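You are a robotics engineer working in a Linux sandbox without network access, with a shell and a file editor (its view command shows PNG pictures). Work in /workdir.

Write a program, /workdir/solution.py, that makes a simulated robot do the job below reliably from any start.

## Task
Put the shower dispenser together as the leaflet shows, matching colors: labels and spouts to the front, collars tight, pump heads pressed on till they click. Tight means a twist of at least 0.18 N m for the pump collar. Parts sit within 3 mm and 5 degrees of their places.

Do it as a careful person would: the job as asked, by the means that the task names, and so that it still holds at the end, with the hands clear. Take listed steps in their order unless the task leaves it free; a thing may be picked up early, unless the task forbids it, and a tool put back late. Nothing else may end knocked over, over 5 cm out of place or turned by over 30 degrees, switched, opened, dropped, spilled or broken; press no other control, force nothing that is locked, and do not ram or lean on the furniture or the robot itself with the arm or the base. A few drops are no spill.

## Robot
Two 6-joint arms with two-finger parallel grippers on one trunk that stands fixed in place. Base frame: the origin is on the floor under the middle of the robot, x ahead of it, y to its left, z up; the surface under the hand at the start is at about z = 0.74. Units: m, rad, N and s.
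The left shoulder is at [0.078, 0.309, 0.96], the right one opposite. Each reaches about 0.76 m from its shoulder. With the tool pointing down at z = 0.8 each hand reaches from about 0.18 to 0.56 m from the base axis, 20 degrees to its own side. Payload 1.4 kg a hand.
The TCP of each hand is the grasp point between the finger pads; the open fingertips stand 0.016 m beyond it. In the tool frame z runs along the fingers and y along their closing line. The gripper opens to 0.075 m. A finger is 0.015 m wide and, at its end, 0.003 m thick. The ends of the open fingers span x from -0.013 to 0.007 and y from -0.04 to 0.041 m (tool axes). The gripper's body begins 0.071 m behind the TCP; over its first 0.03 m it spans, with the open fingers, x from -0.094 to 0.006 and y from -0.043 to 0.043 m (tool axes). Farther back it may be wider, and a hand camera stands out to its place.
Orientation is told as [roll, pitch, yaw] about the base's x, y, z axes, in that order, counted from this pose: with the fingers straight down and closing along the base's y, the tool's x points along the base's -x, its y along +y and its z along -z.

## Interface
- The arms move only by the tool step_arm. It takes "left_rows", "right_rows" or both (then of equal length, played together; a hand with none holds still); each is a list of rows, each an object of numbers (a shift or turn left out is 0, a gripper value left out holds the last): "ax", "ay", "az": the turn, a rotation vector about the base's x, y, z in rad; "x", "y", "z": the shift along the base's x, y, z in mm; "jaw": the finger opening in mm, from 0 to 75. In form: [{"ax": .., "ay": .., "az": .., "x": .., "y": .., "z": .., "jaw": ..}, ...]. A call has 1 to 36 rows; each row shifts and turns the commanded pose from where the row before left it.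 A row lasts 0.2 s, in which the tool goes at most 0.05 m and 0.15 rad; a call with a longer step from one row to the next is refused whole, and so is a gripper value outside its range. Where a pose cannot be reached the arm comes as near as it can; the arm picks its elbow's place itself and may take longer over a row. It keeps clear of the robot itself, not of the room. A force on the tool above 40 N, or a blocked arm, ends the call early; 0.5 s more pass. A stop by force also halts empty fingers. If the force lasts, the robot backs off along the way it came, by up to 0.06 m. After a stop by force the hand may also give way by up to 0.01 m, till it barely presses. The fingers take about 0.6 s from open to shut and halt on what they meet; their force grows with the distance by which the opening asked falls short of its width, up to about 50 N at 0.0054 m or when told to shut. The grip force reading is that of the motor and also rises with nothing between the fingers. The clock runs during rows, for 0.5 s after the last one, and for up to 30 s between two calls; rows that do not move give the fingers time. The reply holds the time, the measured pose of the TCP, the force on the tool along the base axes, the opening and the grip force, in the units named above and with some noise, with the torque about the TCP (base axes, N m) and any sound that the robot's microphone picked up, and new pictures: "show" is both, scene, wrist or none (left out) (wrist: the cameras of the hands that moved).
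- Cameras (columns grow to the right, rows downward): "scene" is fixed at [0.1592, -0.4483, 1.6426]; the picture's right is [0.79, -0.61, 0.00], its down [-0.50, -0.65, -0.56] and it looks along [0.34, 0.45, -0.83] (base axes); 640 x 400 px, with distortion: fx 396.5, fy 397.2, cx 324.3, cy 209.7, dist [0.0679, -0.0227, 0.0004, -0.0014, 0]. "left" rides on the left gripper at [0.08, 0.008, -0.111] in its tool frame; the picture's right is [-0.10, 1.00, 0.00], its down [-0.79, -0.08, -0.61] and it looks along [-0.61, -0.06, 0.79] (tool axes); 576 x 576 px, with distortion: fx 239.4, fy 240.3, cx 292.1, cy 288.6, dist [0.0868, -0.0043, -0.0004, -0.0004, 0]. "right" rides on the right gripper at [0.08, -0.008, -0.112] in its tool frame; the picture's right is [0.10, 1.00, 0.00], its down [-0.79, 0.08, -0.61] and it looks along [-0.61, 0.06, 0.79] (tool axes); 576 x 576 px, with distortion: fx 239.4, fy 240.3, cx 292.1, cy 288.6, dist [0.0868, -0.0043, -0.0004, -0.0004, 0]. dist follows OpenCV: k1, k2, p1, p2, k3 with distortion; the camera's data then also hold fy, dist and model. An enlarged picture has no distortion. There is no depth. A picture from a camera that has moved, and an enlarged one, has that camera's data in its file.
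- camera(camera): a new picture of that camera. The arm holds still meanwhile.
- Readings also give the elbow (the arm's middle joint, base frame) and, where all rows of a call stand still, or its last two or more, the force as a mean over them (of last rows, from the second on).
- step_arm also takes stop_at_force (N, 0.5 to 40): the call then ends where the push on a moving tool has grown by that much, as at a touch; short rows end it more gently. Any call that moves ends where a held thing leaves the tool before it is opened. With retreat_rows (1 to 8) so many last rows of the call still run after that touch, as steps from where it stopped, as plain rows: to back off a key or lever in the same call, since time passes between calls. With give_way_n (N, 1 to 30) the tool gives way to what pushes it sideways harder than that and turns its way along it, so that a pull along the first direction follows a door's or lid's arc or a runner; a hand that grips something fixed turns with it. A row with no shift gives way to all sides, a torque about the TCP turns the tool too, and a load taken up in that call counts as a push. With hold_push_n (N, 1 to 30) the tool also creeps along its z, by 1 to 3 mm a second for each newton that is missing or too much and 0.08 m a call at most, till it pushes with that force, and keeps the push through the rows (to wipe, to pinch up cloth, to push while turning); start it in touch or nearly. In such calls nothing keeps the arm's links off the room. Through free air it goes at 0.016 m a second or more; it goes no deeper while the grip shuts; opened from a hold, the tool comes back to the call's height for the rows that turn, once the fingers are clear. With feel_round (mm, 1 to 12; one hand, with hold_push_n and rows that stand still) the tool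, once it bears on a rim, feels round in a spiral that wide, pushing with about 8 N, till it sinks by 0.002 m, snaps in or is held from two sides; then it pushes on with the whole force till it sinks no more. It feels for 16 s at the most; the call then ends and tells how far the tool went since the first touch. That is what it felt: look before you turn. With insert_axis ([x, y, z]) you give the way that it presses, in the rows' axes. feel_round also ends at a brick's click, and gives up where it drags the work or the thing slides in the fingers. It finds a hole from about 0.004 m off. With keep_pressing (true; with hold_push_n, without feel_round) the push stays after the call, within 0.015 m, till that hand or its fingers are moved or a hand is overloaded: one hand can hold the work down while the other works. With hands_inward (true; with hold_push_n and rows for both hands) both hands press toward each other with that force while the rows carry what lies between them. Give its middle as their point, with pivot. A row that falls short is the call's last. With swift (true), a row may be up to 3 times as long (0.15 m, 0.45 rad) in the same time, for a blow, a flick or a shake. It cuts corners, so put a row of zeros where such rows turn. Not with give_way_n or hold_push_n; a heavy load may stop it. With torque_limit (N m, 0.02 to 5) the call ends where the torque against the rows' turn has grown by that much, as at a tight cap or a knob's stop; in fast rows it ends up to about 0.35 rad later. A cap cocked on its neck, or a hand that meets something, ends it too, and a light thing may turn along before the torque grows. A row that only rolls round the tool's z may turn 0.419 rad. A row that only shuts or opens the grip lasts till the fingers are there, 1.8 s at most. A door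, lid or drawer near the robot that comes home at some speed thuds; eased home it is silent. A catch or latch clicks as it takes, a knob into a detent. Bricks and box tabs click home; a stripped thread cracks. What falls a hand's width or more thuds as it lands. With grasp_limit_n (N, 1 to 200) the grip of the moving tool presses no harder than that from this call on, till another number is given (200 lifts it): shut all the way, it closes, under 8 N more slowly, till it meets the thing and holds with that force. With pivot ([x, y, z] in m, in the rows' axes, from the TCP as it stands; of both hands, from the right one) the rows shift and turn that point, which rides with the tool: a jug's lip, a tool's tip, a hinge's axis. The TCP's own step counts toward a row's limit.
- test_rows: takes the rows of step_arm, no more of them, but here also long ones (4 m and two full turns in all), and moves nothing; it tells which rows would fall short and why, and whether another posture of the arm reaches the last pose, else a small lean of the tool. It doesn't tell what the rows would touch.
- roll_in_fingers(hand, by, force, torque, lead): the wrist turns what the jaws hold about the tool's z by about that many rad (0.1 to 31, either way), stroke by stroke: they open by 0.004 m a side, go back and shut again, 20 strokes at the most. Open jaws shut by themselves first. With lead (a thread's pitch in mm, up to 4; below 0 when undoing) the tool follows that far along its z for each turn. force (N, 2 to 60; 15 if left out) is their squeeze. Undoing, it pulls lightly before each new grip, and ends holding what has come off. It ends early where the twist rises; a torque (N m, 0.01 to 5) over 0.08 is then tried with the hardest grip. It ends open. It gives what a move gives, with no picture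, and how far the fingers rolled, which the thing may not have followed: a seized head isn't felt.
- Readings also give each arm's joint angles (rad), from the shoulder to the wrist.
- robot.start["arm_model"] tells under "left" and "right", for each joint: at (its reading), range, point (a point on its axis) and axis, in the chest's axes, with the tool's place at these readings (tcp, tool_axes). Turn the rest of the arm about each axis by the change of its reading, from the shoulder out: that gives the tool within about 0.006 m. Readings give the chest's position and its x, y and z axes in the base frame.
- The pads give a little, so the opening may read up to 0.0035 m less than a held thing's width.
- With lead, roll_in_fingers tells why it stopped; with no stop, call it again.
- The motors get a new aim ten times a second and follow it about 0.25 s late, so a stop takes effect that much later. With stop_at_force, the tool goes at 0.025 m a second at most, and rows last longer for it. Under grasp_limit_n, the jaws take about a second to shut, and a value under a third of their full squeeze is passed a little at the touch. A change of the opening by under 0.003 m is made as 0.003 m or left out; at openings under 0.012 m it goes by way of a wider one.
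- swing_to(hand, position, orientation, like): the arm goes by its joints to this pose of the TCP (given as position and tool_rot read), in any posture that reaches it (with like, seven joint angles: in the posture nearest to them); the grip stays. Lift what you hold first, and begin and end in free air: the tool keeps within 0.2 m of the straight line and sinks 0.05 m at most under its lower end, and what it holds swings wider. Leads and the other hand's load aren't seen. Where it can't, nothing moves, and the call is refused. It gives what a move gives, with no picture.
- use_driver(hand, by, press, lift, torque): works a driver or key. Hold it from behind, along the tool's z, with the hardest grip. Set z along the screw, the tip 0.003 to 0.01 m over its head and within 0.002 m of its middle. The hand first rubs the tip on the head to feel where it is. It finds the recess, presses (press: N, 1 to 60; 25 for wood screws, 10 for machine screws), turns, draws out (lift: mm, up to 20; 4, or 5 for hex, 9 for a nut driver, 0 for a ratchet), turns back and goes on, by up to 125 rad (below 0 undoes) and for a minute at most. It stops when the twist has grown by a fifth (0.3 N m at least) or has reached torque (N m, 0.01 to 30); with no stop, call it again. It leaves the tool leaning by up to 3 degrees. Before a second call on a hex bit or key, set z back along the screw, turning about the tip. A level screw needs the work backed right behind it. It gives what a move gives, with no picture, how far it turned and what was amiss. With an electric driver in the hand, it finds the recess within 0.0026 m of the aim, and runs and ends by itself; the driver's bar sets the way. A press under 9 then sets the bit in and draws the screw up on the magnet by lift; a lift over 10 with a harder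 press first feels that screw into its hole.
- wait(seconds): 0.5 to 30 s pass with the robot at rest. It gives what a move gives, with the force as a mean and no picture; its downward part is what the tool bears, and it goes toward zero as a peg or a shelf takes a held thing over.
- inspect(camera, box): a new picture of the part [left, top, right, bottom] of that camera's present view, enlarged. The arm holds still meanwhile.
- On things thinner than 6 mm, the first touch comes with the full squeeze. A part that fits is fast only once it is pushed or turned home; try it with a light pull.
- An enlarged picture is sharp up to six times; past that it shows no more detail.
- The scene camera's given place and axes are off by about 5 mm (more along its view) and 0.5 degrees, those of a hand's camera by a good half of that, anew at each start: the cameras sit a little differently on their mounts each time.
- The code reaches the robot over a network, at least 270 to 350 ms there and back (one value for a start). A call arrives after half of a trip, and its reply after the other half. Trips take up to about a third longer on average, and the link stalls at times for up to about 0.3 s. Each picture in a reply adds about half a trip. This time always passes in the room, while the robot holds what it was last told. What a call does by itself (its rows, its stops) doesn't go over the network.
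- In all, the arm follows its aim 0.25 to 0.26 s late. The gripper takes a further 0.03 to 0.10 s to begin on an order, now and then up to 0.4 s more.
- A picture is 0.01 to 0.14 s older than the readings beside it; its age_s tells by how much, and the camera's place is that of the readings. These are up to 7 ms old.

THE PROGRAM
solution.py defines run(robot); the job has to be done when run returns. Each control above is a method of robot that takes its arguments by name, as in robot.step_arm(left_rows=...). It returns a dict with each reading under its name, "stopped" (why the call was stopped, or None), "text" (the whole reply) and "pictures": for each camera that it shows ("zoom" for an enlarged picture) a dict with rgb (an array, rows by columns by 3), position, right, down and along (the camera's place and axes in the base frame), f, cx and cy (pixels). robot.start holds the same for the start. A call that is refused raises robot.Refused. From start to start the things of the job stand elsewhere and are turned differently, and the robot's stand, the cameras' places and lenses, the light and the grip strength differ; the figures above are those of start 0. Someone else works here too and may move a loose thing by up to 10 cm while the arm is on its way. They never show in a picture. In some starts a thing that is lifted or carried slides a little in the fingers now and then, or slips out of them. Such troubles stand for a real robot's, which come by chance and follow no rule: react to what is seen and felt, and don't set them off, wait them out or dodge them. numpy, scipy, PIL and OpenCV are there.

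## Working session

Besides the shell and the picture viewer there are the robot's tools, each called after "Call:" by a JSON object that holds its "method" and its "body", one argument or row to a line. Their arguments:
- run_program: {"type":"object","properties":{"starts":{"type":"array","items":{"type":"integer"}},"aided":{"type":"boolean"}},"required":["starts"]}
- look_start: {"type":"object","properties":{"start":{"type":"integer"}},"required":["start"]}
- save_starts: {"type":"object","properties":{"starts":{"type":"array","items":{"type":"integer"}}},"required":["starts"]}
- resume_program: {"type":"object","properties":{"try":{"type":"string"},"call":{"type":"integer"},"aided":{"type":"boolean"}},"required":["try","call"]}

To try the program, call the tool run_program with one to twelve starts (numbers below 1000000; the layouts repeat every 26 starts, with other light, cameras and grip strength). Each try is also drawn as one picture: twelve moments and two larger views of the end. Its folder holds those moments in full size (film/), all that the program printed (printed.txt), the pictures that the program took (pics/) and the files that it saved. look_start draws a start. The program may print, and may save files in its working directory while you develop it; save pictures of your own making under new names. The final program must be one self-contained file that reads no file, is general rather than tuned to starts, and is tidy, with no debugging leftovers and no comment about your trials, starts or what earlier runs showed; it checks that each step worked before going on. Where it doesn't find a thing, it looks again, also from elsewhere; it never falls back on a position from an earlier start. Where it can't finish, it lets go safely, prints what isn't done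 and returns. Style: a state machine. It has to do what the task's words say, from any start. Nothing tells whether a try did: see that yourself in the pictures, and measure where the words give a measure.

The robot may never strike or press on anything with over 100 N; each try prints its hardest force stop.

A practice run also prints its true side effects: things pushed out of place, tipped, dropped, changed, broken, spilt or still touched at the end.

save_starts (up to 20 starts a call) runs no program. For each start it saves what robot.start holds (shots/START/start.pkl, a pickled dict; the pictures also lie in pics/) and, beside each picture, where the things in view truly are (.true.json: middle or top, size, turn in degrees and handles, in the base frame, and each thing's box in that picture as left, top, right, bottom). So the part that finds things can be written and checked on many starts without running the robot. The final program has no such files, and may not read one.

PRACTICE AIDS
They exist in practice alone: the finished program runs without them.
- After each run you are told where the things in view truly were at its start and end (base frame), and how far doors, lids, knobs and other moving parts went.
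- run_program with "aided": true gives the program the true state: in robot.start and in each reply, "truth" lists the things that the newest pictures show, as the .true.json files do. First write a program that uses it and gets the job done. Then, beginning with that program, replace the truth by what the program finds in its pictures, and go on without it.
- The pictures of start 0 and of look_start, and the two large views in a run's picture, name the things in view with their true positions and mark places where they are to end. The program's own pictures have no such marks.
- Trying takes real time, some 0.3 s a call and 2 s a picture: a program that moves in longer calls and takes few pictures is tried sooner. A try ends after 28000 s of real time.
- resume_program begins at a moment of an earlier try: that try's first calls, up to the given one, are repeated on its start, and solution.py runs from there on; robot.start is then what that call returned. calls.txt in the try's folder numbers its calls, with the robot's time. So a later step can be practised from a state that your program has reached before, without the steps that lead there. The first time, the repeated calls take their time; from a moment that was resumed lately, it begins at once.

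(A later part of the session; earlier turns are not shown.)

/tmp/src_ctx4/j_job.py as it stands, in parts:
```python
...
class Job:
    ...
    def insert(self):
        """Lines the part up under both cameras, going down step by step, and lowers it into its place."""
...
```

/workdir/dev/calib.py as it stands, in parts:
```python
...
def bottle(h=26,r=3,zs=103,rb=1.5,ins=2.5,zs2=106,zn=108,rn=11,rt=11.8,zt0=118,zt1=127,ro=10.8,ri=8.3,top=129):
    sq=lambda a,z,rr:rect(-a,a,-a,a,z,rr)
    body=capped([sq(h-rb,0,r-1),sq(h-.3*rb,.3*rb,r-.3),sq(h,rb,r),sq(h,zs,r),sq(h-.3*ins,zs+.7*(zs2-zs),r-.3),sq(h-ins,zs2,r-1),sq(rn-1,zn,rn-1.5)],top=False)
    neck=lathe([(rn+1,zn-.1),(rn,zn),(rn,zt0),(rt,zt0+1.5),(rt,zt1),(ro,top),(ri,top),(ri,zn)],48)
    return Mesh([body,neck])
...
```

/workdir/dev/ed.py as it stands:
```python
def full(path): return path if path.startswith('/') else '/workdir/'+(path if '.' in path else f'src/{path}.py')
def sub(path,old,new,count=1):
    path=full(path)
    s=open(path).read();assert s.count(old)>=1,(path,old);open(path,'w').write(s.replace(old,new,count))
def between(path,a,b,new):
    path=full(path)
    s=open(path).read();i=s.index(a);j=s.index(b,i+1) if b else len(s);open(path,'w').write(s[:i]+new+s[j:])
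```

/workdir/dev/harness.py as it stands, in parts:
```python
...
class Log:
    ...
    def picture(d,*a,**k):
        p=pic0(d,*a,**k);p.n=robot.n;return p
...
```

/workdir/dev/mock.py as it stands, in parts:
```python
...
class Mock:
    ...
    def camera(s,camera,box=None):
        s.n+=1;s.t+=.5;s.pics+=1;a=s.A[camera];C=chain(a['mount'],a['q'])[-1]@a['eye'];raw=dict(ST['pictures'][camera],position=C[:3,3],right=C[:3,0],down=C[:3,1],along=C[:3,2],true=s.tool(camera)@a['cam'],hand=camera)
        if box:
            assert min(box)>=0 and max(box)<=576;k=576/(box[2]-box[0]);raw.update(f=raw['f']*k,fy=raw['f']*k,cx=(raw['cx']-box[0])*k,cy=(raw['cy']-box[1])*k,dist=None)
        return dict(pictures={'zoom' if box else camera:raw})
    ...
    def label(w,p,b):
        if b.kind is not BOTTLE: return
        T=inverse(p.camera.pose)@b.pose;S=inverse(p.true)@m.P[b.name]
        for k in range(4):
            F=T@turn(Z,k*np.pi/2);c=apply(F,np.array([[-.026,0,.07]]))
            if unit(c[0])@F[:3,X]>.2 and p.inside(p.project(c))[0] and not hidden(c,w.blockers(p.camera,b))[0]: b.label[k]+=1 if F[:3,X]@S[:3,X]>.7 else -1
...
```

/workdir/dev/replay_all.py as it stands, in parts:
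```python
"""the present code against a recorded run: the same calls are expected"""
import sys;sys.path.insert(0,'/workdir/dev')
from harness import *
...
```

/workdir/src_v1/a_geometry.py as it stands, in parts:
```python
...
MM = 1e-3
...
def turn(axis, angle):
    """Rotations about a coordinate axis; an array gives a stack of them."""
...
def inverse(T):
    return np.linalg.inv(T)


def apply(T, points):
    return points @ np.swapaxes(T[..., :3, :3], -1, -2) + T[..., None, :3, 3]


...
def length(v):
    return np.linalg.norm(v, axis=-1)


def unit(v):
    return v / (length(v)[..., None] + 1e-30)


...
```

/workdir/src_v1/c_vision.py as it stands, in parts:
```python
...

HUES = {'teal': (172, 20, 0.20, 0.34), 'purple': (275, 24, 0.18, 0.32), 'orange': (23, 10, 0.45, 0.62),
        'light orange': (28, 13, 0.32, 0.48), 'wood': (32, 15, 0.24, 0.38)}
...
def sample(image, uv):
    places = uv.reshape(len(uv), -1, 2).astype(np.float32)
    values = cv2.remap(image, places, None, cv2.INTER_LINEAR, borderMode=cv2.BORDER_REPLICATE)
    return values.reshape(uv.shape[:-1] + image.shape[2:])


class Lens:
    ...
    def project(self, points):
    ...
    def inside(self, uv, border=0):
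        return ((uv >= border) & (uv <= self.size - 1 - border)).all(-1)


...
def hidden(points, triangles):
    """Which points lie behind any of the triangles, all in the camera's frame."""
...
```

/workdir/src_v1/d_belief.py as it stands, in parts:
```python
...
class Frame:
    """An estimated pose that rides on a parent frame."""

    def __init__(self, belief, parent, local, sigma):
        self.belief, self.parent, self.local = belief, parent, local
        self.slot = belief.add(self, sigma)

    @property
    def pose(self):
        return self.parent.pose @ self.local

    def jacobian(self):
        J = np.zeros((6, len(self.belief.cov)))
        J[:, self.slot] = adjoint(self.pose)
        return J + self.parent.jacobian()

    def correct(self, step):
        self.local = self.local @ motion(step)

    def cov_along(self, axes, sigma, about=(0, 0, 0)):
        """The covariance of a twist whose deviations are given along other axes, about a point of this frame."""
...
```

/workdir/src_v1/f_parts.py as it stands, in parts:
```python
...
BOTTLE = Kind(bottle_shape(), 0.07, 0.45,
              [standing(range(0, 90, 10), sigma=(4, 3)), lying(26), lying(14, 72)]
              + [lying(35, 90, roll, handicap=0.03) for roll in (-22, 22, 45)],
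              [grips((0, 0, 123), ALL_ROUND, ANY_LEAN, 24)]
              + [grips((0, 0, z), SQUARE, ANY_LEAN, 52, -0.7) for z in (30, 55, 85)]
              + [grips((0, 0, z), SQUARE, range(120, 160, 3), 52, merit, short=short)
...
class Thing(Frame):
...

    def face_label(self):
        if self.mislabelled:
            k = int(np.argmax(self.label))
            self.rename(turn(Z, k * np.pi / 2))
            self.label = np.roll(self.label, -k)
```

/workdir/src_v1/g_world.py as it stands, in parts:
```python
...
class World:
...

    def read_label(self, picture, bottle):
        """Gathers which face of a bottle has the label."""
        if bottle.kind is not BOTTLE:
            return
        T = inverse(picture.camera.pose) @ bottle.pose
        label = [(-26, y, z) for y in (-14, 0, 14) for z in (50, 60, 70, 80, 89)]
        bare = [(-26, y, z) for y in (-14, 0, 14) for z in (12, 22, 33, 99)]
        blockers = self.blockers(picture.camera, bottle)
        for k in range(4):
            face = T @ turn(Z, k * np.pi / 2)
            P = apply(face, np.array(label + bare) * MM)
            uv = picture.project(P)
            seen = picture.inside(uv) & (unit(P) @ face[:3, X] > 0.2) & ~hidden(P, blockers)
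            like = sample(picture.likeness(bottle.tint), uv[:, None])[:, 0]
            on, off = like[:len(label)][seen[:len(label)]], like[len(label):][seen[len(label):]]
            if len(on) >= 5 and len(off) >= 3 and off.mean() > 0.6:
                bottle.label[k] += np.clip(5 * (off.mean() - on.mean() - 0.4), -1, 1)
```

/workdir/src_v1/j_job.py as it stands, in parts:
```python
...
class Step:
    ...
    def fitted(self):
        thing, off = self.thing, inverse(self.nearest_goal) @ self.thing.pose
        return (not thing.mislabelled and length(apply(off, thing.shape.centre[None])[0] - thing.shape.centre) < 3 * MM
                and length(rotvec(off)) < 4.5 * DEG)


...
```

```bash
cd /workdir; cat > /tmp/e1.py <<'EOF'
import sys;sys.path.insert(0,'/workdir/dev')
from ed import *
between('g_world','    def read_label(self, picture, bottle):',None,'''    def read_label(self, picture, bottle):
        """Gathers which face of a bottle has the label, by how much lighter it is just within the label's top and
        bottom edges than just beyond them. Newer pictures count for more."""
        if bottle.kind is not BOTTLE:
            return
        T, blockers = inverse(picture.camera.pose) @ bottle.pose, self.blockers(picture.camera, bottle)
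        pairs = np.array([(-26, y, z) for edge in ((90, 98), (48, 40)) for y in range(-15, 16, 5) for z in edge]) * MM
        for k in range(4):
            face = T @ turn(Z, k * np.pi / 2)
            P = apply(face, pairs)
            uv = picture.project(P)
            seen = (picture.inside(uv) & (unit(P) @ face[:3, X] > 0.2) & ~hidden(P, blockers)).reshape(-1, 2).all(1)
            if seen.sum() >= 5:
                light = np.log(sample(picture.rgb, uv.reshape(-1, 2, 2))[seen] + 10)
                lighter = np.median(light[:, 0] - light[:, 1], 0).max()
                bottle.label[k] = 0.7 * bottle.label[k] + np.clip((lighter - 0.42) / 0.2, -1, 1)


''')
sub('f_parts','''    def face_label(self):''','''    @property
    def front_seen(self):
        """Whether the label, if there is one, has been seen on the face at -x."""
        return self.kind is not BOTTLE or self.label[0] > 0.5 and not self.mislabelled

    def face_label(self):''')
sub('j_job','''return (not thing.mislabelled and length(apply(off''','''return (thing.front_seen and length(apply(off''')
sub('c_vision',"'purple': (275, 24, 0.18, 0.32)","'purple': (288, 37, 0.18, 0.32)")
EOF
python3 /tmp/e1.py; ./build.sh; cat dev/full.py dev/drop.py dev/rec.py dev/harness.py dev/replay_all.py dev/surv.py
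```

```text
import sys;sys.path.insert(0,'/workdir/dev')
from harness import *
def run(robot):
    robot,job,state,log=start(robot)
    loop(robot,job,state,log,most=8,stop=lambda job,state: log.t>1650)
import sys;sys.path.insert(0,'/workdir/dev')
from harness import *
# practice of the recovery: lets go of some parts on their way; start -> {name: share of the way}
PLAN={112:{},79:{'pump 1':.45,'purple head':.4},55:{'collar 1':.4,'teal head':.5},57:{'yoke':.4,'collar 3':.5},
      61:{'trough':.5,'pump 3':.35},64:{'collar 2':.3,'orange head':.3}}
def run(robot):
    plan=dict(PLAN.get(int(os.getcwd().split('start')[-1]),{}))
    M.MOST_SEARCHES=0
    robot,job,state,log=start(robot)
    travel0=Driver.travel
    def travel(d,arm,goal,jaw=None):
        if arm.held and arm.held.name in plan and job.move.final and not arm.held.mislabelled:
            corners=d.planner.route(arm,goal)
            if corners is not None:
                q=resample(corners,np.abs(np.diff(corners,axis=0)).max(1)/0.02+.01);p=arm.tools(q)[:,:2,3]
                k=int(np.argmax(length(p-p[0])>plan.pop(arm.held.name)*length(p[-1]-p[0])))
                d.follow(arm,resample(q[:k+2],np.full(k+1,.3)));j=arm.jaw
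                try: d.set_jaw(arm,min(arm.width+.012,OPEN));d.set_jaw(arm,j)
                except Trouble as t: log('stop',t)
                log('LET GO',arm.held.name,arm.held.centre,truth_of(robot,arm.held))
                raise Trouble('practice drop of the '+arm.held.name)
        return travel0(d,arm,goal,jaw)
    Driver.travel=travel
    loop(robot,job,state,log,most=10,stop=lambda job,state: log.t>1650)
"""Development only: records every call and reply."""
import time, pickle, cv2, numpy as np
def pack(r):
    r = dict(r)
    ps = {}
    for k, p in (r.get('pictures') or {}).items():
        p = dict(p); p['png'] = cv2.imencode('.png', p.pop('rgb'), [cv2.IMWRITE_PNG_COMPRESSION, 1])[1]; ps[k] = p
    r['pictures'] = ps
    return r
def unpack(r):
    r = dict(r); ps = {}
    for k, p in r['pictures'].items():
        p = dict(p); p['rgb'] = cv2.imdecode(p.pop('png'), 1); ps[k] = p
    r['pictures'] = ps
    return r
class Rec:
    def __init__(self, robot, path='rec.pkl'):
        self._r = robot; self.Refused = robot.Refused; self.start = robot.start
        self._f = open(path, 'wb'); self.n = 0; self.tag = None; self.last = robot.start
        self._put('start', {}, robot.start)
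    def _put(self, name, kw, r):
        pickle.dump((self.n, name, kw, pack(r), self.tag), self._f); self._f.flush()
    def __getattr__(self, name):
        def call(**kw):
            self.n += 1
            t = time.time(); r = getattr(self._r, name)(**kw); r['real'] = time.time() - t; r['cpu'] = time.process_time()
            self._put(name, kw, r); self.last = r
            return r
        return call
def load(path):
    out = []
    with open(path, 'rb') as f:
        while True:
            try: out.append(pickle.load(f))
            except EOFError: return out
"""development wrapper: recording, checkpoints, logging"""
import sys,os,pickle,time,io,traceback
sys.path.insert(0,'/workdir/dev')
import importlib;sys.modules['main']=importlib.import_module(os.environ.get('MAIN','main'))
import main as M
from main import *
from rec import Rec
np.set_printoptions(precision=2,suppress=True,linewidth=200)
SHARED={k:v for k,v in vars(M).items() if isinstance(v,Kind)}
SHARED.update({k+'.shape':v.shape for k,v in list(SHARED.items())})
class P(pickle.Pickler):
    def persistent_id(s,o):
        if isinstance(o,Rec) or type(o).__name__=='Mock': return 'robot'
        if isinstance(o,(Kind,Shape)):
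            for k,v in SHARED.items():
                if v is o: return k
class U(pickle.Unpickler):
    robot=None
    def persistent_load(s,k): return s.robot if k=='robot' else SHARED[k]
def dumps(o):
    f=io.BytesIO();P(f).dump(o);return f.getvalue()
def loads(b,robot=None):
    u=U(io.BytesIO(b));u.robot=robot;return u.load()
def entries(path):
    with open(path,'rb') as f:
        while True:
            try: yield pickle.load(f)
            except (EOFError,pickle.UnpicklingError): return
class Log:
    def __init__(s,robot): s.robot=robot;s.f=open('log.txt','w');s.ck=open('ck.pkl','wb');s.ov=open('ov.pkl','wb');s.t=0
    def __call__(s,*a):
        s.t=s.robot.last.get('time_s',s.t);print('%d %.0f'%(s.robot.n,s.t),*a,file=s.f,flush=True)
def instrument(job,robot):
    log=Log(robot);job_world=job.world
    watch0,search0,settle0,pic0=World.match,World.search,Driver.settle,Driver.picture
    def match(w,picture,thing):
        m=watch0(w,picture,thing);d=twist_of(inverse(inverse(picture.camera.pose)@thing.pose)@m.T)
        c=motion(d)[:3]@np.r_[thing.shape.centre,1]-thing.shape.centre
        log('   see',picture.n,thing.name,'%.2f/%d d=%.1f %.1fdeg'%(m.support,m.points,length(c)*1e3,np.degrees(length(d[3:]))))
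        pickle.dump((picture.n,thing.name,m.T,m.support,{t.name:inverse(picture.camera.pose)@t.pose for t in w.known()},[(inverse(picture.camera.pose)@a.pose,a.width) for a in w.arms]),log.ov);log.ov.flush()
        return m
    def search(w,picture,thing,*a):
        r=search0(w,picture,thing,*a);log('   search',thing.name,r,thing.centre.round(3) if r else '');return r
    miss0=Job.miss
    def miss(j):
        r=miss0(j);l='  miss %.1f h %.1f %s'%(r[0]*1e3,r[1]*1e3,(inverse(j.place(r[1]))@j.step.thing.pose)[:2,3]*1e3)
        if l!=getattr(log,'lastmiss',0): log(l)
        log.lastmiss=l;return r
    def settle(d,arm,tool,point,tol,**k):
        n=robot.n;settle0(d,arm,tool,point,tol,**k);log('  settle %d calls'%(robot.n-n),((arm.pose-tool)@np.r_[point,1])[:3]*1e3)
    follow0=Driver.follow
    def follow(d,arm,path,jaw=None,pause=0):
        q=arm.q;follow0(d,arm,path,jaw,pause)
        if pause: log('  nudge',np.degrees(path[-1]-q),'err',np.degrees(arm.q-path[-1]),'lead',np.degrees(arm.command-arm.link))
    Driver.follow=follow
    def picture(d,*a,**k):
        p=pic0(d,*a,**k);p.n=robot.n;return p
    Driver.picture=picture
    doubt0=World.doubt
    def doubt(w,t): log('   doubt');doubt0(w,t)
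    World.doubt=doubt
    Job.miss=miss
    World.match,World.search,Driver.settle=match,search,settle
    return log
def start(robot,resume=None):
    robot=Rec(robot)
    if resume:
        run,n=resume;e=[e for e in entries(f'/workdir/runs/{run}/ck.pkl') if e[0]==n][-1]
        job=loads(e[2],robot);robot.n=n;state=getattr(job,e[1])
    else: job=Job(robot);state=job.survey
    return robot,job,state,instrument(job,robot)
def checkpoint(job,robot,log,name):
    keep=job.driver.reply;job.driver.reply={k:v for k,v in keep.items() if k!='pictures'}
    pickle.dump((robot.n,name,dumps(job)),log.ck);log.ck.flush();job.driver.reply=keep
    s,m=job.step,job.move
    log('==',name,s.thing.name if s else '',('%s lean %.0f head %.0f %s'%(m.arm.name,np.degrees(np.arccos(-m.arm.pose[2,2])),np.degrees(np.arctan2(-m.arm.pose[0,1],m.arm.pose[1,1])),'' if m.final else 'STAGE')) if m else '','cpu %.0f'%time.process_time())
KEYS={'holder':'holder','trough':'trough','yoke':'yoke','teal bottle':'shampoo','purple bottle':'conditioner','orange bottle':'body wash','teal head':'teal pump','purple head':'purple pump','orange head':'orange pump','pump':'dip tube','collar':'collar'}
def truth_of(robot,thing):
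    key=KEYS.get(thing.name) or KEYS.get(thing.name.split()[0]);c=[t for t in robot.last.get('truth',[]) if key in t['name']]
    t=min(c,key=lambda t:length(np.array(t['centre'])-thing.centre)) if c else None
    return t and (t['centre'],t['yaw'],t['tilt'])
def status(job,robot,log,arm,tag):
    r=job.driver.reply;h=arm.name;extra=[l for l in r['text'].split('\n') if not l.startswith(('left','right','chest','time_s'))]
    log(tag,'z %.1f'%(arm.pose[2,3]*1e3),'lead',np.degrees(arm.command-arm.link),'F',r.get(h+'_mean force') or r[h+'_contact_force'],'T',r[h+'_torque'],'w %.1f g %.0f'%(arm.width*1e3,r[h+'_grasp_force']),truth_of(robot,job.step.thing),r['stopped'],extra,{k:v for k,v in r.items() if not k.startswith(('left','right','chest','time_s','text','pictures','truth','stopped','real','cpu'))})
def loop(robot,job,state,log,most=40,stop=None):
    while state:
        checkpoint(job,robot,log,state.__name__);name=state.__name__
        if stop and stop(job,state): break
        try:
            state=state()
            if name=='verify' and job.step.done:
                s=job.step;D=inverse(s.nearest_goal)@s.thing.pose;log('DONE',s.thing.name,(D[:3,3]*1e3).round(1),np.degrees(rotvec(D)).round(1),truth_of(robot,s.thing))
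        except (Trouble,robot.Refused) as t:
            print(robot.n,name,str(t)[:150]);log('TROUBLE',t);state=job.recover
            if job.troubles>=most: break
"""the present code against a recorded run: the same calls are expected"""
import sys;sys.path.insert(0,'/workdir/dev')
from harness import *
import rec
it=entries(f'/workdir/runs/{sys.argv[1]}/rec.pkl')
class R:
    class Refused(Exception): pass
    start=rec.unpack(next(it)[3])
    def __getattr__(s,name):
        def call(**kw):
            n,nm,k,r,_=next(it);assert nm==name,(n,nm,name)
            if name=='inspect': assert np.abs(np.array(k['box'])-kw['box']).max()<=3,(n,k,kw)
            s.n=n;return rec.unpack(r)
        return call
r=R();job=Job(r);state=job.survey
while state:
    try: state=state()
    except Trouble as e: print(r.n,e);state=job.recover
    except AssertionError as e: print('diverged',e);break
print(r.n)
"""replays the survey pictures of recorded runs with the present code, searching everything in every picture"""
import sys,glob;sys.path.insert(0,'/workdir/dev')
from resrch import *
def first_truth(run):
    tr={}
    for n,name,kw,r,_ in entries(f'/workdir/runs/{run}/rec.pkl'):
        if n>22: break
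        for t in r.get('truth',[]): tr[t['name'],tuple(t['centre'])]=t
    return list(tr.values())
def cands(tr,t):
    key=KEYS.get(t.name) or KEYS.get(t.name.split()[0]);return [x for x in tr if key and key in x['name']]
def one(run,last=None):
    tr=first_truth(run)
    if not tr: return
    cks=[e[0] for e in entries(f'/workdir/runs/{run}/ck.pkl')]
    end=min(cks[1] if len(cks)>1 else 22,last or 22)
    job=None;rows=[]
    for n,name,kw,r,_ in entries(f'/workdir/runs/{run}/rec.pkl'):
        if n>end: break
        if n==0:
            class R: start=rec.unpack(r)
            job=Job(R);w=job.world;continue
        if name in('step_arm','swing_to'):
            arm=w.arms[int('right_rows' in kw or kw.get('hand')=='right')];arm.command=joints_for(arm.mount,arm.read_pose(r));job.driver.note(r,arm);continue
        if not r.get('pictures'): continue
        arm=w.arms[int(kw['camera']=='right')];p=Picture(list(rec.unpack(r)['pictures'].values())[0],arm.camera);arm.take_view(p.read)
        if n<=2: w.check_mount(p,arm);continue
        ray=p.camera.pose[:3,:3]@np.r_[(p.size/2-p.c)/p.f,1];mid=p.camera.pose[:3,3]+ray*(MAT+.02-p.camera.pose[2,3])/ray[2];mid[2]=MAT
        if not w.holder.known: w.search(p,w.holder,mid,.23);continue
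        w.watch([p],[t for t in w.known() if length(t.centre-mid)<.27])
        yield n,w,p,mid,tr
if __name__=='__main__':
    flt=sys.argv[1].split(',')
    for d in sys.argv[2:]:
        run=os.path.basename(d.rstrip('/'));out=[]
        for n,w,p,mid,tr in one(run):
            for t in w.things:
                if t.known and not any(f in t.name for f in flt) or t.kind is PUMP: continue
                if not any(f in t.name for f in flt):
                    if (t.kind is BOTTLE or t.kind is HEAD)==(mid[1]>w.board[1,3]+.1) and t is not w.trough: w.search(p,t,mid,.18)
                    continue
                saved=w.belief.save();was=t.known;t.known=False;t0=time.process_time();sup=[]
                ad0=World.adopt;mg0=World.match_guess
                def mg(*a): m=mg0(w,*a);sup[-1].append(m.support);return m
                def ad(*a): sup.append([0]);return ad0(w,*a)
                w.match_guess,w.adopt=mg,ad
                ok=w.search(p,t,mid,.18);del w.match_guess,w.adopt
                c=cands(tr,t);near=min([length((np.array(x['centre'])-mid)[:2]) for x in c] or [9])
                err=min([length((np.array(x['centre'])-t.centre)[:2]) for x in c] or [9])
                s='/'.join('%.2f'%max(x) for x in sup)
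                out.append('%d:%s%s%s'%(n,t.name[0]+t.name.split()[-1][0]+' ',s,(' OK' if err<.035 else ' FALSE(%.0f)'%(err*1e3)) if ok else ' MISS' if near<.17 else ''))
                if was or (ok and err>.035): w.belief.restore(saved);t.known=was
        print(run,' | '.join(out),flush=True)
```

```bash
cd /workdir; (timeout 500 python3 dev/surv.py purple runs/023_* runs/022_* > /tmp/surv_new.txt 2>&1 &) ; cat >> dev/replay_all.py <<'EOF'
print([(b.name,b.label) for b in job.world.bottles])
EOF
timeout 550 python3 dev/replay_all.py 023_start112; cat /tmp/surv_new.txt; ls runs | grep 023; tail -5 runs/023_start79/log.txt; grep -n "TROUBLE\|LET GO" runs/023_*/log.txt
```

```text
diverged (91, {'camera': 'left', 'box': [161, 58, 408, 306]}, {'camera': 'left', 'box': [163, 56, 413, 305]})
90
[('teal bottle', array([ 2.77, -1.7 ,  0.  ,  0.  ])), ('purple bottle', array([-2.19,  0.  ,  0.  , -2.19])), ('orange bottle', array([ 3.33, -3.29,  0.  ,  0.  ]))]
023_start112
023_start55
023_start57
023_start61
023_start64
023_start79
888 1350 TROUBLE the purple head is nowhere to be seen
888 1350 == recover purple head left lean 38 head 30  cpu 141
888 1350 == choose purple head left lean 38 head 30  cpu 141
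888 1350 == finish purple head left lean 38 head 30  cpu 141
890 1470 == report purple head left lean 12 head -0  cpu 141
runs/023_start112/log.txt:267:145 234 TROUBLE the label of the purple bottle is on another side
runs/023_start55/log.txt:302:163 246 TROUBLE the left arm was stopped: left hand out of reach, approached as far as the arm can
runs/023_start55/log.txt:304:164 246 TROUBLE it found no way there; nothing moved
runs/023_start55/log.txt:308:165 248 TROUBLE the right arm was stopped: right hand out of reach, approached as far as the arm can
runs/023_start55/log.txt:310:166 248 TROUBLE it found no way there; nothing moved
runs/023_start55/log.txt:575:288 450 LET GO collar 1 [ 0.53 -0.05  0.98] ([0.482, -0.127, 0.764], -165.0, 90)
runs/023_start55/log.txt:576:288 450 TROUBLE practice drop of the collar 1
runs/023_start55/log.txt:1782:789 1287 LET GO teal head [0.51 0.22 0.94] ([0.513, 0.232, 0.759], -62.0, 0)
runs/023_start55/log.txt:1783:789 1287 TROUBLE practice drop of the teal head
runs/023_start57/log.txt:215:121 191 TROUBLE the left arm was stopped: stopped in row 4 (left hand): the held thing left the tool; the commanded pose is now the measured one
runs/023_start57/log.txt:294:165 254 LET GO yoke [ 0.54 -0.18  0.94] ([0.489, -0.155, 0.763], -76.0, 146)
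runs/023_start57/log.txt:295:165 254 TROUBLE practice drop of the yoke
runs/023_start57/log.txt:466:218 257 TROUBLE the yoke is nowhere to be seen
runs/023_start61/log.txt:44:30 55 LET GO trough [0.33 0.02 0.85] ([0.334, 0.021, 0.755], -90.0, 0)
runs/023_start61/log.txt:45:30 55 TROUBLE practice drop of the trough
runs/023_start61/log.txt:60:35 64 TROUBLE the trough is not where it should be
runs/023_start61/log.txt:75:43 74 TROUBLE the trough is not where it should be
runs/023_start61/log.txt:233:138 226 TROUBLE the label of the purple bottle is on another side
runs/023_start61/log.txt:599:289 460 LET GO pump 3 [ 0.51 -0.18  0.99] ([0.509, -0.181, 0.831], -81.0, 0)
runs/023_start61/log.txt:600:289 460 TROUBLE practice drop of the pump 3
runs/023_start64/log.txt:314:127 217 TROUBLE the label of the purple bottle is on another side
runs/023_start64/log.txt:345:149 265 TROUBLE the label of the teal bottle is on another side
runs/023_start64/log.txt:929:364 628 LET GO collar 2 [ 0.44 -0.12  0.92] ([0.496, -0.102, 0.757], -82.0, 180)
runs/023_start64/log.txt:930:364 628 TROUBLE practice drop of the collar 2
runs/023_start64/log.txt:942:368 630 TROUBLE no grip reaches the collar 2
runs/023_start64/log.txt:955:369 630 TROUBLE no grip reaches the collar 2
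runs/023_start64/log.txt:968:370 630 TROUBLE no grip reaches the collar 2
runs/023_start64/log.txt:981:371 630 TROUBLE no grip reaches the collar 2
runs/023_start64/log.txt:994:372 630 TROUBLE no grip reaches the collar 2
runs/023_start64/log.txt:1007:373 630 TROUBLE no grip reaches the collar 2
runs/023_start64/log.txt:1020:374 630 TROUBLE no grip reaches the collar 2
runs/023_start64/log.txt:1033:375 630 TROUBLE no grip reaches the collar 2
runs/023_start79/log.txt:127:48 75 TROUBLE the trough is not where it should be
runs/023_start79/log.txt:153:56 85 TROUBLE the trough is not where it should be
runs/023_start79/log.txt:219:73 104 TROUBLE the trough is not where it should be
runs/023_start79/log.txt:238:84 119 TROUBLE the trough is not where it was seen
runs/023_start79/log.txt:616:285 466 LET GO pump 1 [ 0.6  -0.08  0.99] ([0.59, -0.159, 0.756], 144.0, 85)
runs/023_start79/log.txt:617:285 466 TROUBLE practice drop of the pump 1
runs/023_start79/log.txt:1567:681 1155 LET GO purple head [0.44 0.08 0.95] ([0.431, 0.144, 0.757], -25.0, 84)
runs/023_start79/log.txt:1568:681 1155 TROUBLE practice drop of the purple head
runs/023_start79/log.txt:2040:817 1345 TROUBLE the left arm was stopped: stopped in row 1 (left hand): the arm was blocked (hand on something outside); the commanded pose is now the measured one
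runs/023_start79/log.txt:2102:832 1350 TROUBLE the purple head is not in its place
runs/023_start79/log.txt:2314:888 1350 TROUBLE the purple head is nowhere to be seen
```

```bash
cd /workdir; cat /tmp/surv_new.txt; grep -n "==\|TROUBLE" runs/023_start79/log.txt | awk -F: '$1>1550' | head -70; sed -n 678,690p runs/023_start79/calls.txt | cut -c1-200
```

```text
023_start112 6:pb 0.00 | 6:ph 0.65 OK | 8:pb 0.00 | 8:ph 0.63 OK | 10:pb 0.69 OK | 10:ph 0.00 | 12:pb 0.69 OK | 12:ph 0.00 | 14:pb 0.61 OK | 14:ph 0.00 | 16:pb 0.00 | 16:ph 0.00 | 18:pb 0.00 | 18:ph 0.00 | 20:pb 0.00 | 20:ph 0.70 OK
1551:661 1111 == carry orange head left lean 23 head -3 STAGE cpu 103
1552:663 1124 == put_down orange head left lean 24 head -69 STAGE cpu 105
1554:665 1127 == release orange head left lean 23 head -69 STAGE cpu 105
1556:667 1129 == verify orange head left lean 22 head -69 STAGE cpu 105
1558:668 1129 == choose orange head left lean 22 head -69 STAGE cpu 105
1559:668 1129 == approach purple head right lean 12 head 0  cpu 105
1561:672 1129 == grasp purple head right lean 36 head 19  cpu 106
1566:678 1146 == carry purple head right lean 35 head 19  cpu 106
1568:681 1155 TROUBLE practice drop of the purple head
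1569:681 1155 == recover purple head right lean 36 head 25  cpu 106
1570:683 1157 == choose purple head right lean 36 head 25  cpu 106
1600:689 1157 == choose purple head right lean 21 head 20  cpu 108
1601:689 1157 == approach teal head left lean 13 head 1  cpu 108
1603:692 1157 == grasp teal head left lean 36 head -6  cpu 109
1608:698 1182 == carry teal head left lean 35 head -6  cpu 109
1609:699 1190 == align teal head left lean 35 head -22  cpu 109
1669:716 1210 == enter teal head left lean 33 head -22  cpu 111
1685:721 1216 == align teal head left lean 35 head -22  cpu 112
1742:736 1234 == enter teal head left lean 34 head -22  cpu 113
1758:740 1237 == lower teal head left lean 32 head -22  cpu 114
1759:740 1237 == press teal head left lean 32 head -22  cpu 114
1784:747 1242 == release teal head left lean 36 head -23  cpu 115
1786:749 1248 == verify teal head left lean 35 head -23  cpu 115
1809:751 1248 == choose teal head left lean 34 head -22  cpu 115
1810:751 1248 == approach orange head right lean 53 head 50  cpu 115
1812:754 1248 == grasp orange head right lean 30 head 121  cpu 116
1817:760 1261 == carry orange head right lean 31 head 121  cpu 116
1818:761 1270 == align orange head right lean 30 head 18  cpu 116
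1881:771 1281 == enter orange head right lean 31 head 17  cpu 118
1886:773 1284 == lower orange head right lean 31 head 18  cpu 118
1887:773 1284 == press orange head right lean 31 head 18  cpu 118
1901:780 1288 == release orange head right lean 31 head 17  cpu 119
1903:782 1294 == verify orange head right lean 31 head 17  cpu 119
1926:784 1294 == choose orange head right lean 30 head 17  cpu 120
1927:784 1294 == approach purple head left lean 54 head -60  cpu 120
1929:787 1294 == grasp purple head left lean 21 head -87  cpu 120
1933:797 1313 == carry purple head left lean 21 head -86  cpu 121
1934:798 1323 == align purple head left lean 65 head -92  cpu 121
2007:808 1334 == enter purple head left lean 70 head -91  cpu 123
2034:812 1338 == lower purple head left lean 70 head -91  cpu 124
2035:812 1338 == press purple head left lean 70 head -91  cpu 124
2040:817 1345 TROUBLE the left arm was stopped: stopped in row 1 (left hand): the arm was blocked (hand on something outside); the commanded pose is now the measured one
2041:817 1345 == recover purple head left lean 73 head -91  cpu 124
2042:819 1347 == release purple head left lean 73 head -91  cpu 124
2044:821 1350 == verify purple head left lean 72 head -91  cpu 124
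2102:832 1350 TROUBLE the purple head is not in its place
2103:832 1350 == recover purple head left lean 38 head -60  cpu 127
2104:832 1350 == choose purple head left lean 38 head -60  cpu 127
2314:888 1350 TROUBLE the purple head is nowhere to be seen
2315:888 1350 == recover purple head left lean 38 head 30  cpu 141
2316:888 1350 == choose purple head left lean 38 head 30  cpu 141
2317:888 1350 == finish purple head left lean 38 head 30  cpu 141
2318:890 1470 == report purple head left lean 12 head -0  cpu 141
678 1149.6 s inspect
679 1152.3 s step_arm
680 1153.4 s step_arm
681 1154.6 s step_arm
682 1155.8 s step_arm
683 1157.1 s step_arm
684 1160.8 s step_arm
685 1163.3 s step_arm
686 1163.7 s inspect
687 1167.4 s step_arm
688 1170.3 s step_arm
689 1170.6 s inspect
690 1174.7 s step_arm
```

```bash
cd /workdir; cat src/h_planner.py
```

```text
# ------------------------------------------------------------------------------------------------------ planning

FINGER_ROOM, RELEASE_ROOM = 9 * MM, 5 * MM
TIPS_OVER = 28 * MM
VIEW_TILT = 13 * DEG
STROKE_STEP = 7.5 * DEG
LEVEL, STEEP = 0.4, 0.87
BERTH = 0.06


def resample(corners, parts):
    """Cuts a path at evenly spaced places, where each of its legs counts as so many parts."""
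    total = np.r_[0, np.cumsum(parts)]
    places = np.linspace(0, total[-1], int(np.ceil(total[-1])) + 1)
    return np.stack([np.interp(places, total, column) for column in np.transpose(corners)], 1)


def opening(width, room):
    return min(OPEN, width + 2 * room)


def from_above(tools, slope):
    """Which tool poses don't point up and have a closing line that slopes by no more than the slope given."""
    return (tools[:, Z, Z] < 0.1) & (np.abs(tools[:, Z, Y]) < slope)


def way_up(tools):
    """The steepest direction in which open fingers slide off what is between them."""
    return unit(np.array([0.0, 0.0, 1.0]) - tools[..., :3, Y] * tools[..., Z, Y, None])


def withdrawn(tools, distances):
    return shift(*np.moveaxis(way_up(tools) * np.asarray(distances)[..., None], -1, 0)) @ tools


@dataclass
class Move:
    """An arm's way to take a thing to a pose: the grip is the tool's pose in the thing's frame."""
    arm: Arm
    grip: np.ndarray
    width: float
    target: np.ndarray
    final: bool
    worth: float


class Planner:
    """Chooses grips, places and ways that the arms can reach and that keep them clear of everything."""

    def __init__(self, world):
        self.world = world
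        self.berth = BERTH          # that the arms give each other

    def gaps(self, points, radii, *but):
        """How far balls are from the table and from the things that stand on it."""
        gap = points[..., Z] - self.world.ground(points, 0.01)
        for T, shape in self.world.obstacles(*but):
            local = apply(inverse(T), points)
            near = length(local - shape.centre) < shape.radius + radii + 0.05
            gap[near] = np.minimum(gap[near], shape.distance(local[near]))
        return gap - radii

    def body(self, arm, q):
        """Balls that fill an arm and what it holds."""
        points, radii = arm.balls(q, arm.jaw)
        if arm.held is None:
            return points, radii
        load = apply(arm.tools(q) @ arm.held.local, arm.held.shape.points)
        return np.concatenate([points, load], -2), np.r_[radii, np.full(load.shape[-2], 2 * MM)]

    def apart(self, arm, q, other_q=None):
        """How far an arm is from the other one."""
        other = self.world.other(arm)
        (a, ra), (b, rb) = self.body(arm, q), self.body(other, other.q if other_q is None else other_q)
        a, b = a[..., TIPS - 2:, None, :], b.reshape(-1, len(rb), 3)[:, TIPS - 2:].reshape(-1, 3)
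        rb = np.resize(rb[TIPS - 2:], len(b))
        return (length(a - b) - ra[TIPS - 2:, None] - rb).min((-1, -2))

    def room(self, arm, q):
        return np.minimum(self.gaps(*self.body(arm, q)).min(-1), self.apart(arm, q) - 0.02)

    def raised(self, arm, q, height, inward):
        """Joint angles that have the tool higher and nearer to the shoulder, leaning as it may."""
        q = q.copy()
        step = np.array([-inward * np.cos(q[0]), -inward * np.sin(q[0]), height]) / 5
        for _ in range(5):
            frames = chain(arm.base.pose, q)
            twists = joint_twists(frames)[:, 1:4]
            J = np.vstack([twists[:3] + np.cross(twists[3:].T, frames[-1, :3, 3]).T, 0.06 * twists[3:]])
            q[1:4] += np.linalg.solve(J.T @ J + 0.001 * np.eye(3), J.T @ np.r_[step, 0, 0, 0])
            q[1:4] = np.clip(q, LOWEST + 0.1, HIGHEST - 0.1)[1:4]
        return q

    def route(self, arm, goal):
        """The corners of a free way to some joint angles, or None."""
        best = (-np.inf, None)
        ends = self.room(arm, np.array([arm.q, goal]))
        for inward, height in [(0, 0)] + [(i, h) for i in (0, 0.07, 0.15) for h in (0.04, 0.08, 0.13, 0.19, 0.26)]:
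            top = min(arm.pose[Z, 3], arm.tools(goal)[Z, 3]) + height
            corners = np.array([arm.q] + [self.raised(arm, q, max(top - arm.tools(q)[Z, 3], 0.3 * height), inward)
                                          for q in (arm.q, goal) if height] + [goal])
            q = resample(corners, np.abs(np.diff(corners, axis=0)) @ [35, 35, 30, 15, 12, 7] + 0.01)
            gone = np.r_[0, np.cumsum(length(np.diff(arm.tools(q)[:, :3, 3], axis=0)))]
            need = np.minimum(0.035, np.minimum(ends[0] + 0.3 * gone, ends[1] + 0.3 * (gone[-1] - gone)) - 2 * MM)
            room = self.room(arm, q)
            if (room >= need).all():
                return corners
            if (room > np.minimum(need, 3 * MM) - 4 * MM).all():
                best = max(best, (np.min(room - np.minimum(need, 0.012)), corners), key=lambda way: way[0])
        return best[1]

    def viewpoint(self, arm, points, heading, elevation, distance, busy=None):
        """Joint angles from which an arm's camera sees some points, as nearly as can be from the given direction and
        distance. With busy, the arm keeps clear of the other one at these joint angles, the last of them not hiding
        the points."""
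        target = points.mean(0)
        a, e, d = (v.ravel() for v in np.meshgrid(np.arange(-120, 121, 10) * DEG, np.arange(16, 75, 8) * DEG,
                                                  (0.26, 0.32, 0.38, 0.44, 0.5)))
        places = target - leaning(a, np.pi / 2 - e)[:, :3, Z] * d[:, None]
        q = arm.joints(shift(*places.T) @ leaning(a, np.pi / 2 - e - VIEW_TILT) @ shift(*-arm.eye[:3, 3]))
        cost = (a - heading) ** 2 + 4 * (e - elevation) ** 2 + 60 * (d - distance) ** 2 + 0.2 * q[:, 4] ** 2
        q, cost = np.vstack([q, arm.q]), np.r_[cost + 0.3, self.view_cost(arm, target, heading, elevation, distance)]
        order = [k for k in np.argsort(cost) if arm.margin(q[k]) > 6 * DEG][:150]
        q, cost = q[order], cost[order]
        balls, radii = self.body(arm, q)
        free = (self.gaps(balls, radii).min(-1) > 0.04) & (np.abs(balls[..., Y]).max(-1) < 0.56)
        if busy is not None:
            free &= self.apart(arm, q, busy) > self.berth + 0.015
        q, cost = q[free][:40], cost[free][:40]
        cameras = arm.tools(q) @ arm.eye
        triangles = np.vstack([apply(thing.pose, thing.shape.triangles) for thing in self.world.known()
                               if thing.shape.distance(apply(inverse(thing.pose), points)).min() > 0.004]
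                              + [np.zeros((0, 3, 3))])
        for k, view in enumerate(inverse(cameras)):
            lost = hidden(apply(view, points), apply(view, triangles))
            if busy is not None:
                centres, radii = self.world.other(arm).balls(busy[-1], 0.03)
                rays, centres = apply(view, points), apply(view, centres)
                nearest = np.clip(rays @ centres.T / length(rays)[:, None] ** 2, 0, 1)[..., None] * rays[:, None]
                lost |= (length(nearest - centres) < radii)[:, TIPS:].any(1)
            cost[k] += 5 * lost.mean()
        return q[np.argmin(cost)] if len(q) else None

    @staticmethod
    def view_cost(arm, target, heading, elevation, distance):
        """How far the view that an arm has now is from a wanted one."""
        sight, P = target - arm.camera.pose[:3, 3], apply(inverse(arm.camera.pose), target[None])[0]
        if not (abs(P[X]) < 0.4 * P[Z] and -0.65 * P[Z] < P[Y] < -0.35 * P[Z]):
            return np.inf
        return ((np.arctan2(sight[Y], sight[X]) - heading) ** 2 + 4 * (np.arcsin(-unit(sight)[Z]) - elevation) ** 2
                + 60 * (length(sight) - distance) ** 2)

    def rate(self, arm, thing, tools, widths, room, rise):
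        """How good tool poses on a thing are, with the way up from them; minus infinity where they are of no use."""
        shape, tools = tools.shape[:-2], tools.reshape(-1, 4, 4)
        widths, worth = np.broadcast_to(widths, shape).ravel(), np.full(len(tools), -np.inf)
        fit = np.nonzero(from_above(tools, STEEP))[0]
        q = arm.joints(np.concatenate([shift(z=np.array([0.0, 0.3, 0.65, 1.0]) * rise) @ tools[fit, None],
                                       withdrawn(tools[fit, None], [0.5 * rise, rise])], 1))
        margin, spare = arm.margin(q).min(1), 0.0 if arm.held is thing else 1.0
        fit, q, margin = (a[margin > 2.5 * DEG * spare] for a in (fit, q, margin))
        for width in np.unique(widths[fit]):
            k = widths[fit] == width
            gap = self.gaps(*arm.balls(q[k], opening(width, room)), thing).min(1)
            tips, rest = gap[:, :TIPS].min(1), gap[:, TIPS:].min(1)
            value = (ramp(margin[k], 0, 14 * DEG) ** 0.5 + ramp(rest, 0, 0.015) ** 0.5 + 0.5 * ramp(tips, -0.004, 0.004)
                     + 0.5 * -tools[fit[k], Z, Z] - 0.25 * q[k, 0, 4] ** 2 - 2 * tools[fit[k], Z, Y] ** 2
                     - np.maximum(tools[fit[k], Z, X] - 0.1, 0))
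            worth[fit[k]] = np.where(np.minimum(rest, tips + 6.5 * MM) > 2.5 * MM * spare, value, -np.inf)
        return worth.reshape(shape)

    def takes(self, arm, thing, poses, chosen=slice(None)):
        """How good each grip is to pick a thing up at each of some poses."""
        kind = thing.kind
        return kind.merits[chosen] + self.rate(arm, thing, poses[:, None] @ kind.grips[chosen], kind.widths[chosen],
                                               FINGER_ROOM, kind.lift)

    def gives(self, arm, thing, poses, grips, widths, rise):
        """For each grip, how good it is to put a thing down at each of some poses."""
        return self.rate(arm, thing, poses[:, None] @ grips, widths, RELEASE_ROOM, max(rise, 0.03))

    def stroke(self, collar, pads, width):
        """The arm, and its grips about a point one after the other, that turn a seated collar farthest clockwise."""
        best = (-np.inf, None, None)
        for arm in self.world.arms:
            toward = pads - arm.base.pose[:3, 3]
            headings = np.arctan2(toward[Y], toward[X]) - np.arange(-22, 23) * STROKE_STEP
            for lean in np.arange(0, 71, 5) * DEG:
                turns = leaning(headings, lean) @ shift(z=-PAD)
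                tools = shift(*pads) @ turns
                good = self.rate(arm, collar, tools, width, FINGER_ROOM, 0.04) > 1.2
                good &= arm.margin(arm.joints(tools)) > 8 * DEG
                for first, last in np.nonzero(np.diff(np.r_[0, good, 0]))[0].reshape(-1, 2):
                    value = (last - first) * STROKE_STEP - lean - 3 * max(lean - 50 * DEG, 0)
                    best = max(best, (value, arm, turns[first:last]), key=lambda way: way[0])
        return best[1:]

    def free_places(self, thing, rest):
        """Poses of a thing at rest on free parts of the mat, a few places with many yaws each."""
        world = self.world
        x, y = (a.ravel() for a in np.meshgrid(np.arange(-0.12, 0.11, 0.02), np.arange(-0.34, 0.35, 0.02)))
        spots = apply(world.board, np.c_[x, y, np.full(x.size, 0.012)])
        room = np.minimum(self.gaps(spots + [0, 0, 0.1], 0.0, thing), 0.09)
        for T, shape in world.obstacles(thing):
            room = np.minimum(room, shape.distance(apply(inverse(T), spots)))
        rolls = rest.pose @ turn(Z, np.array(ALL_ROUND if thing.kind.round else SQUARE) * DEG)
        lie = rolls[np.argmax((rolls[:, Z, :3] @ thing.pose[Z, :3]).round(6))]
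        turned = turn(Z, np.arange(0, 360, 20) * DEG) @ shift(*-apply(lie, thing.shape.centre[None])[0, :2]) @ lie
        poses = []
        for _ in range(7):
            spot = spots[np.argmax(room)]
            room = np.where(length(spots - spot) < 0.075, -1, room)
            there = shift(*spot[:2], MAT) @ turned
            points = apply(there, thing.shape.points)
            on_mat = (world.ground(points, 0.005) == MAT).all(1)
            points[..., Z] = np.maximum(points[..., Z], MAT + 0.014)
            poses += list(there[on_mat & (self.gaps(points, 0.0, thing).min(1) > 0.0135)])
        return np.array(poses).reshape(-1, 4, 4)

    def options(self, thing):
        """For each arm that can take a thing as it is: the grips, their widths and their worth."""
        for arm in self.world.arms:
            if arm.held is thing:
                return [(arm, inverse(thing.local)[None], np.array([arm.width]), np.zeros(1))]
        found = []
        for arm in self.world.arms:
            worth = self.takes(arm, thing, thing.pose[None])[0]
            for move in thing.failed:
                alike = ((thing.kind.grips * move.grip)[:, :3, :3].sum((1, 2)) - 1) / 2
                worth -= (move.arm is arm) * (0.15 + 0.4 * ramp(alike, np.cos(30 * DEG), 1))
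            best = np.argsort(-worth)[:min(160, np.isfinite(worth).sum())]
            found += [(arm, thing.kind.grips[best], thing.kind.widths[best], worth[best])] if len(best) else []
        return found

    def best_move(self, thing, options, poses, bonus, rise, final):
        moves = []
        for arm, grips, widths, worth in options:
            total = self.gives(arm, thing, poses, grips, widths, rise) + worth + bonus[:, None]
            if np.isfinite(total).any():
                i, j = np.unravel_index(np.argmax(total), total.shape)
                moves.append(Move(arm, grips[j], widths[j], poses[i], final, total[i, j]))
        return max(moves, key=lambda move: move.worth, default=None)

    def onward(self, thing, poses, goals, rise):
        """For poses on the way that differ only in place and yaw, the worth of the best move from each to a goal."""
        kind, best = thing.kind, np.full(len(poses), -np.inf)
        if not (len(poses) and len(goals)):
            return best
        able = np.nonzero(from_above(poses[0] @ kind.grips, LEVEL))[0]
        for arm in self.world.arms:
            worth = self.gives(arm, thing, goals, kind.grips[able], kind.widths[able], rise).max(0)
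            chosen = np.argsort(-worth - kind.merits[able])[:min(60, np.isfinite(worth).sum())]
            if len(chosen):
                best = np.maximum(best, (self.takes(arm, thing, poses, able[chosen]) + worth[chosen]).max(1))
        return best

    def move(self, thing, goal, straight=True):
        """The next move of a thing towards its goal: straight there, or to where it can be taken anew."""
        kind, options = thing.kind, self.options(thing)
        goals = goal @ shift(z=kind.drop) @ turn(Z, np.array(kind.yaws) * DEG)
        if kind is HOLDER:
            return self.best_move(thing, options, goals, np.zeros(1), 0.0, False)
        move = self.best_move(thing, options, goals, np.zeros(len(goals)), kind.entry, True) if straight else None
        if move or not options:
            return move
        upright = self.free_places(thing, kind.rests[0])
        handy = np.max([np.sort(self.takes(arm, thing, upright, kind.usual), 1)[:, -6] for arm in self.world.arms], 0)
        onward = np.maximum(self.onward(thing, upright, goals, kind.entry), handy - 6 + upright[:, X, X])
        move = self.best_move(thing, options, upright, onward, 0.0, False)
        if move or len(kind.rests) < 2:
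            return move
        flat = self.free_places(thing, kind.rests[1])
        onward = np.max([self.onward(thing, flat, goals, kind.entry), self.onward(thing, flat, upright[::3], 0.0) - 3,
                         -8 - 10 * apply(flat, kind.shape.centre[None])[:, 0, X]], 0)
        return self.best_move(thing, options, flat, onward, 0.0, False)
```

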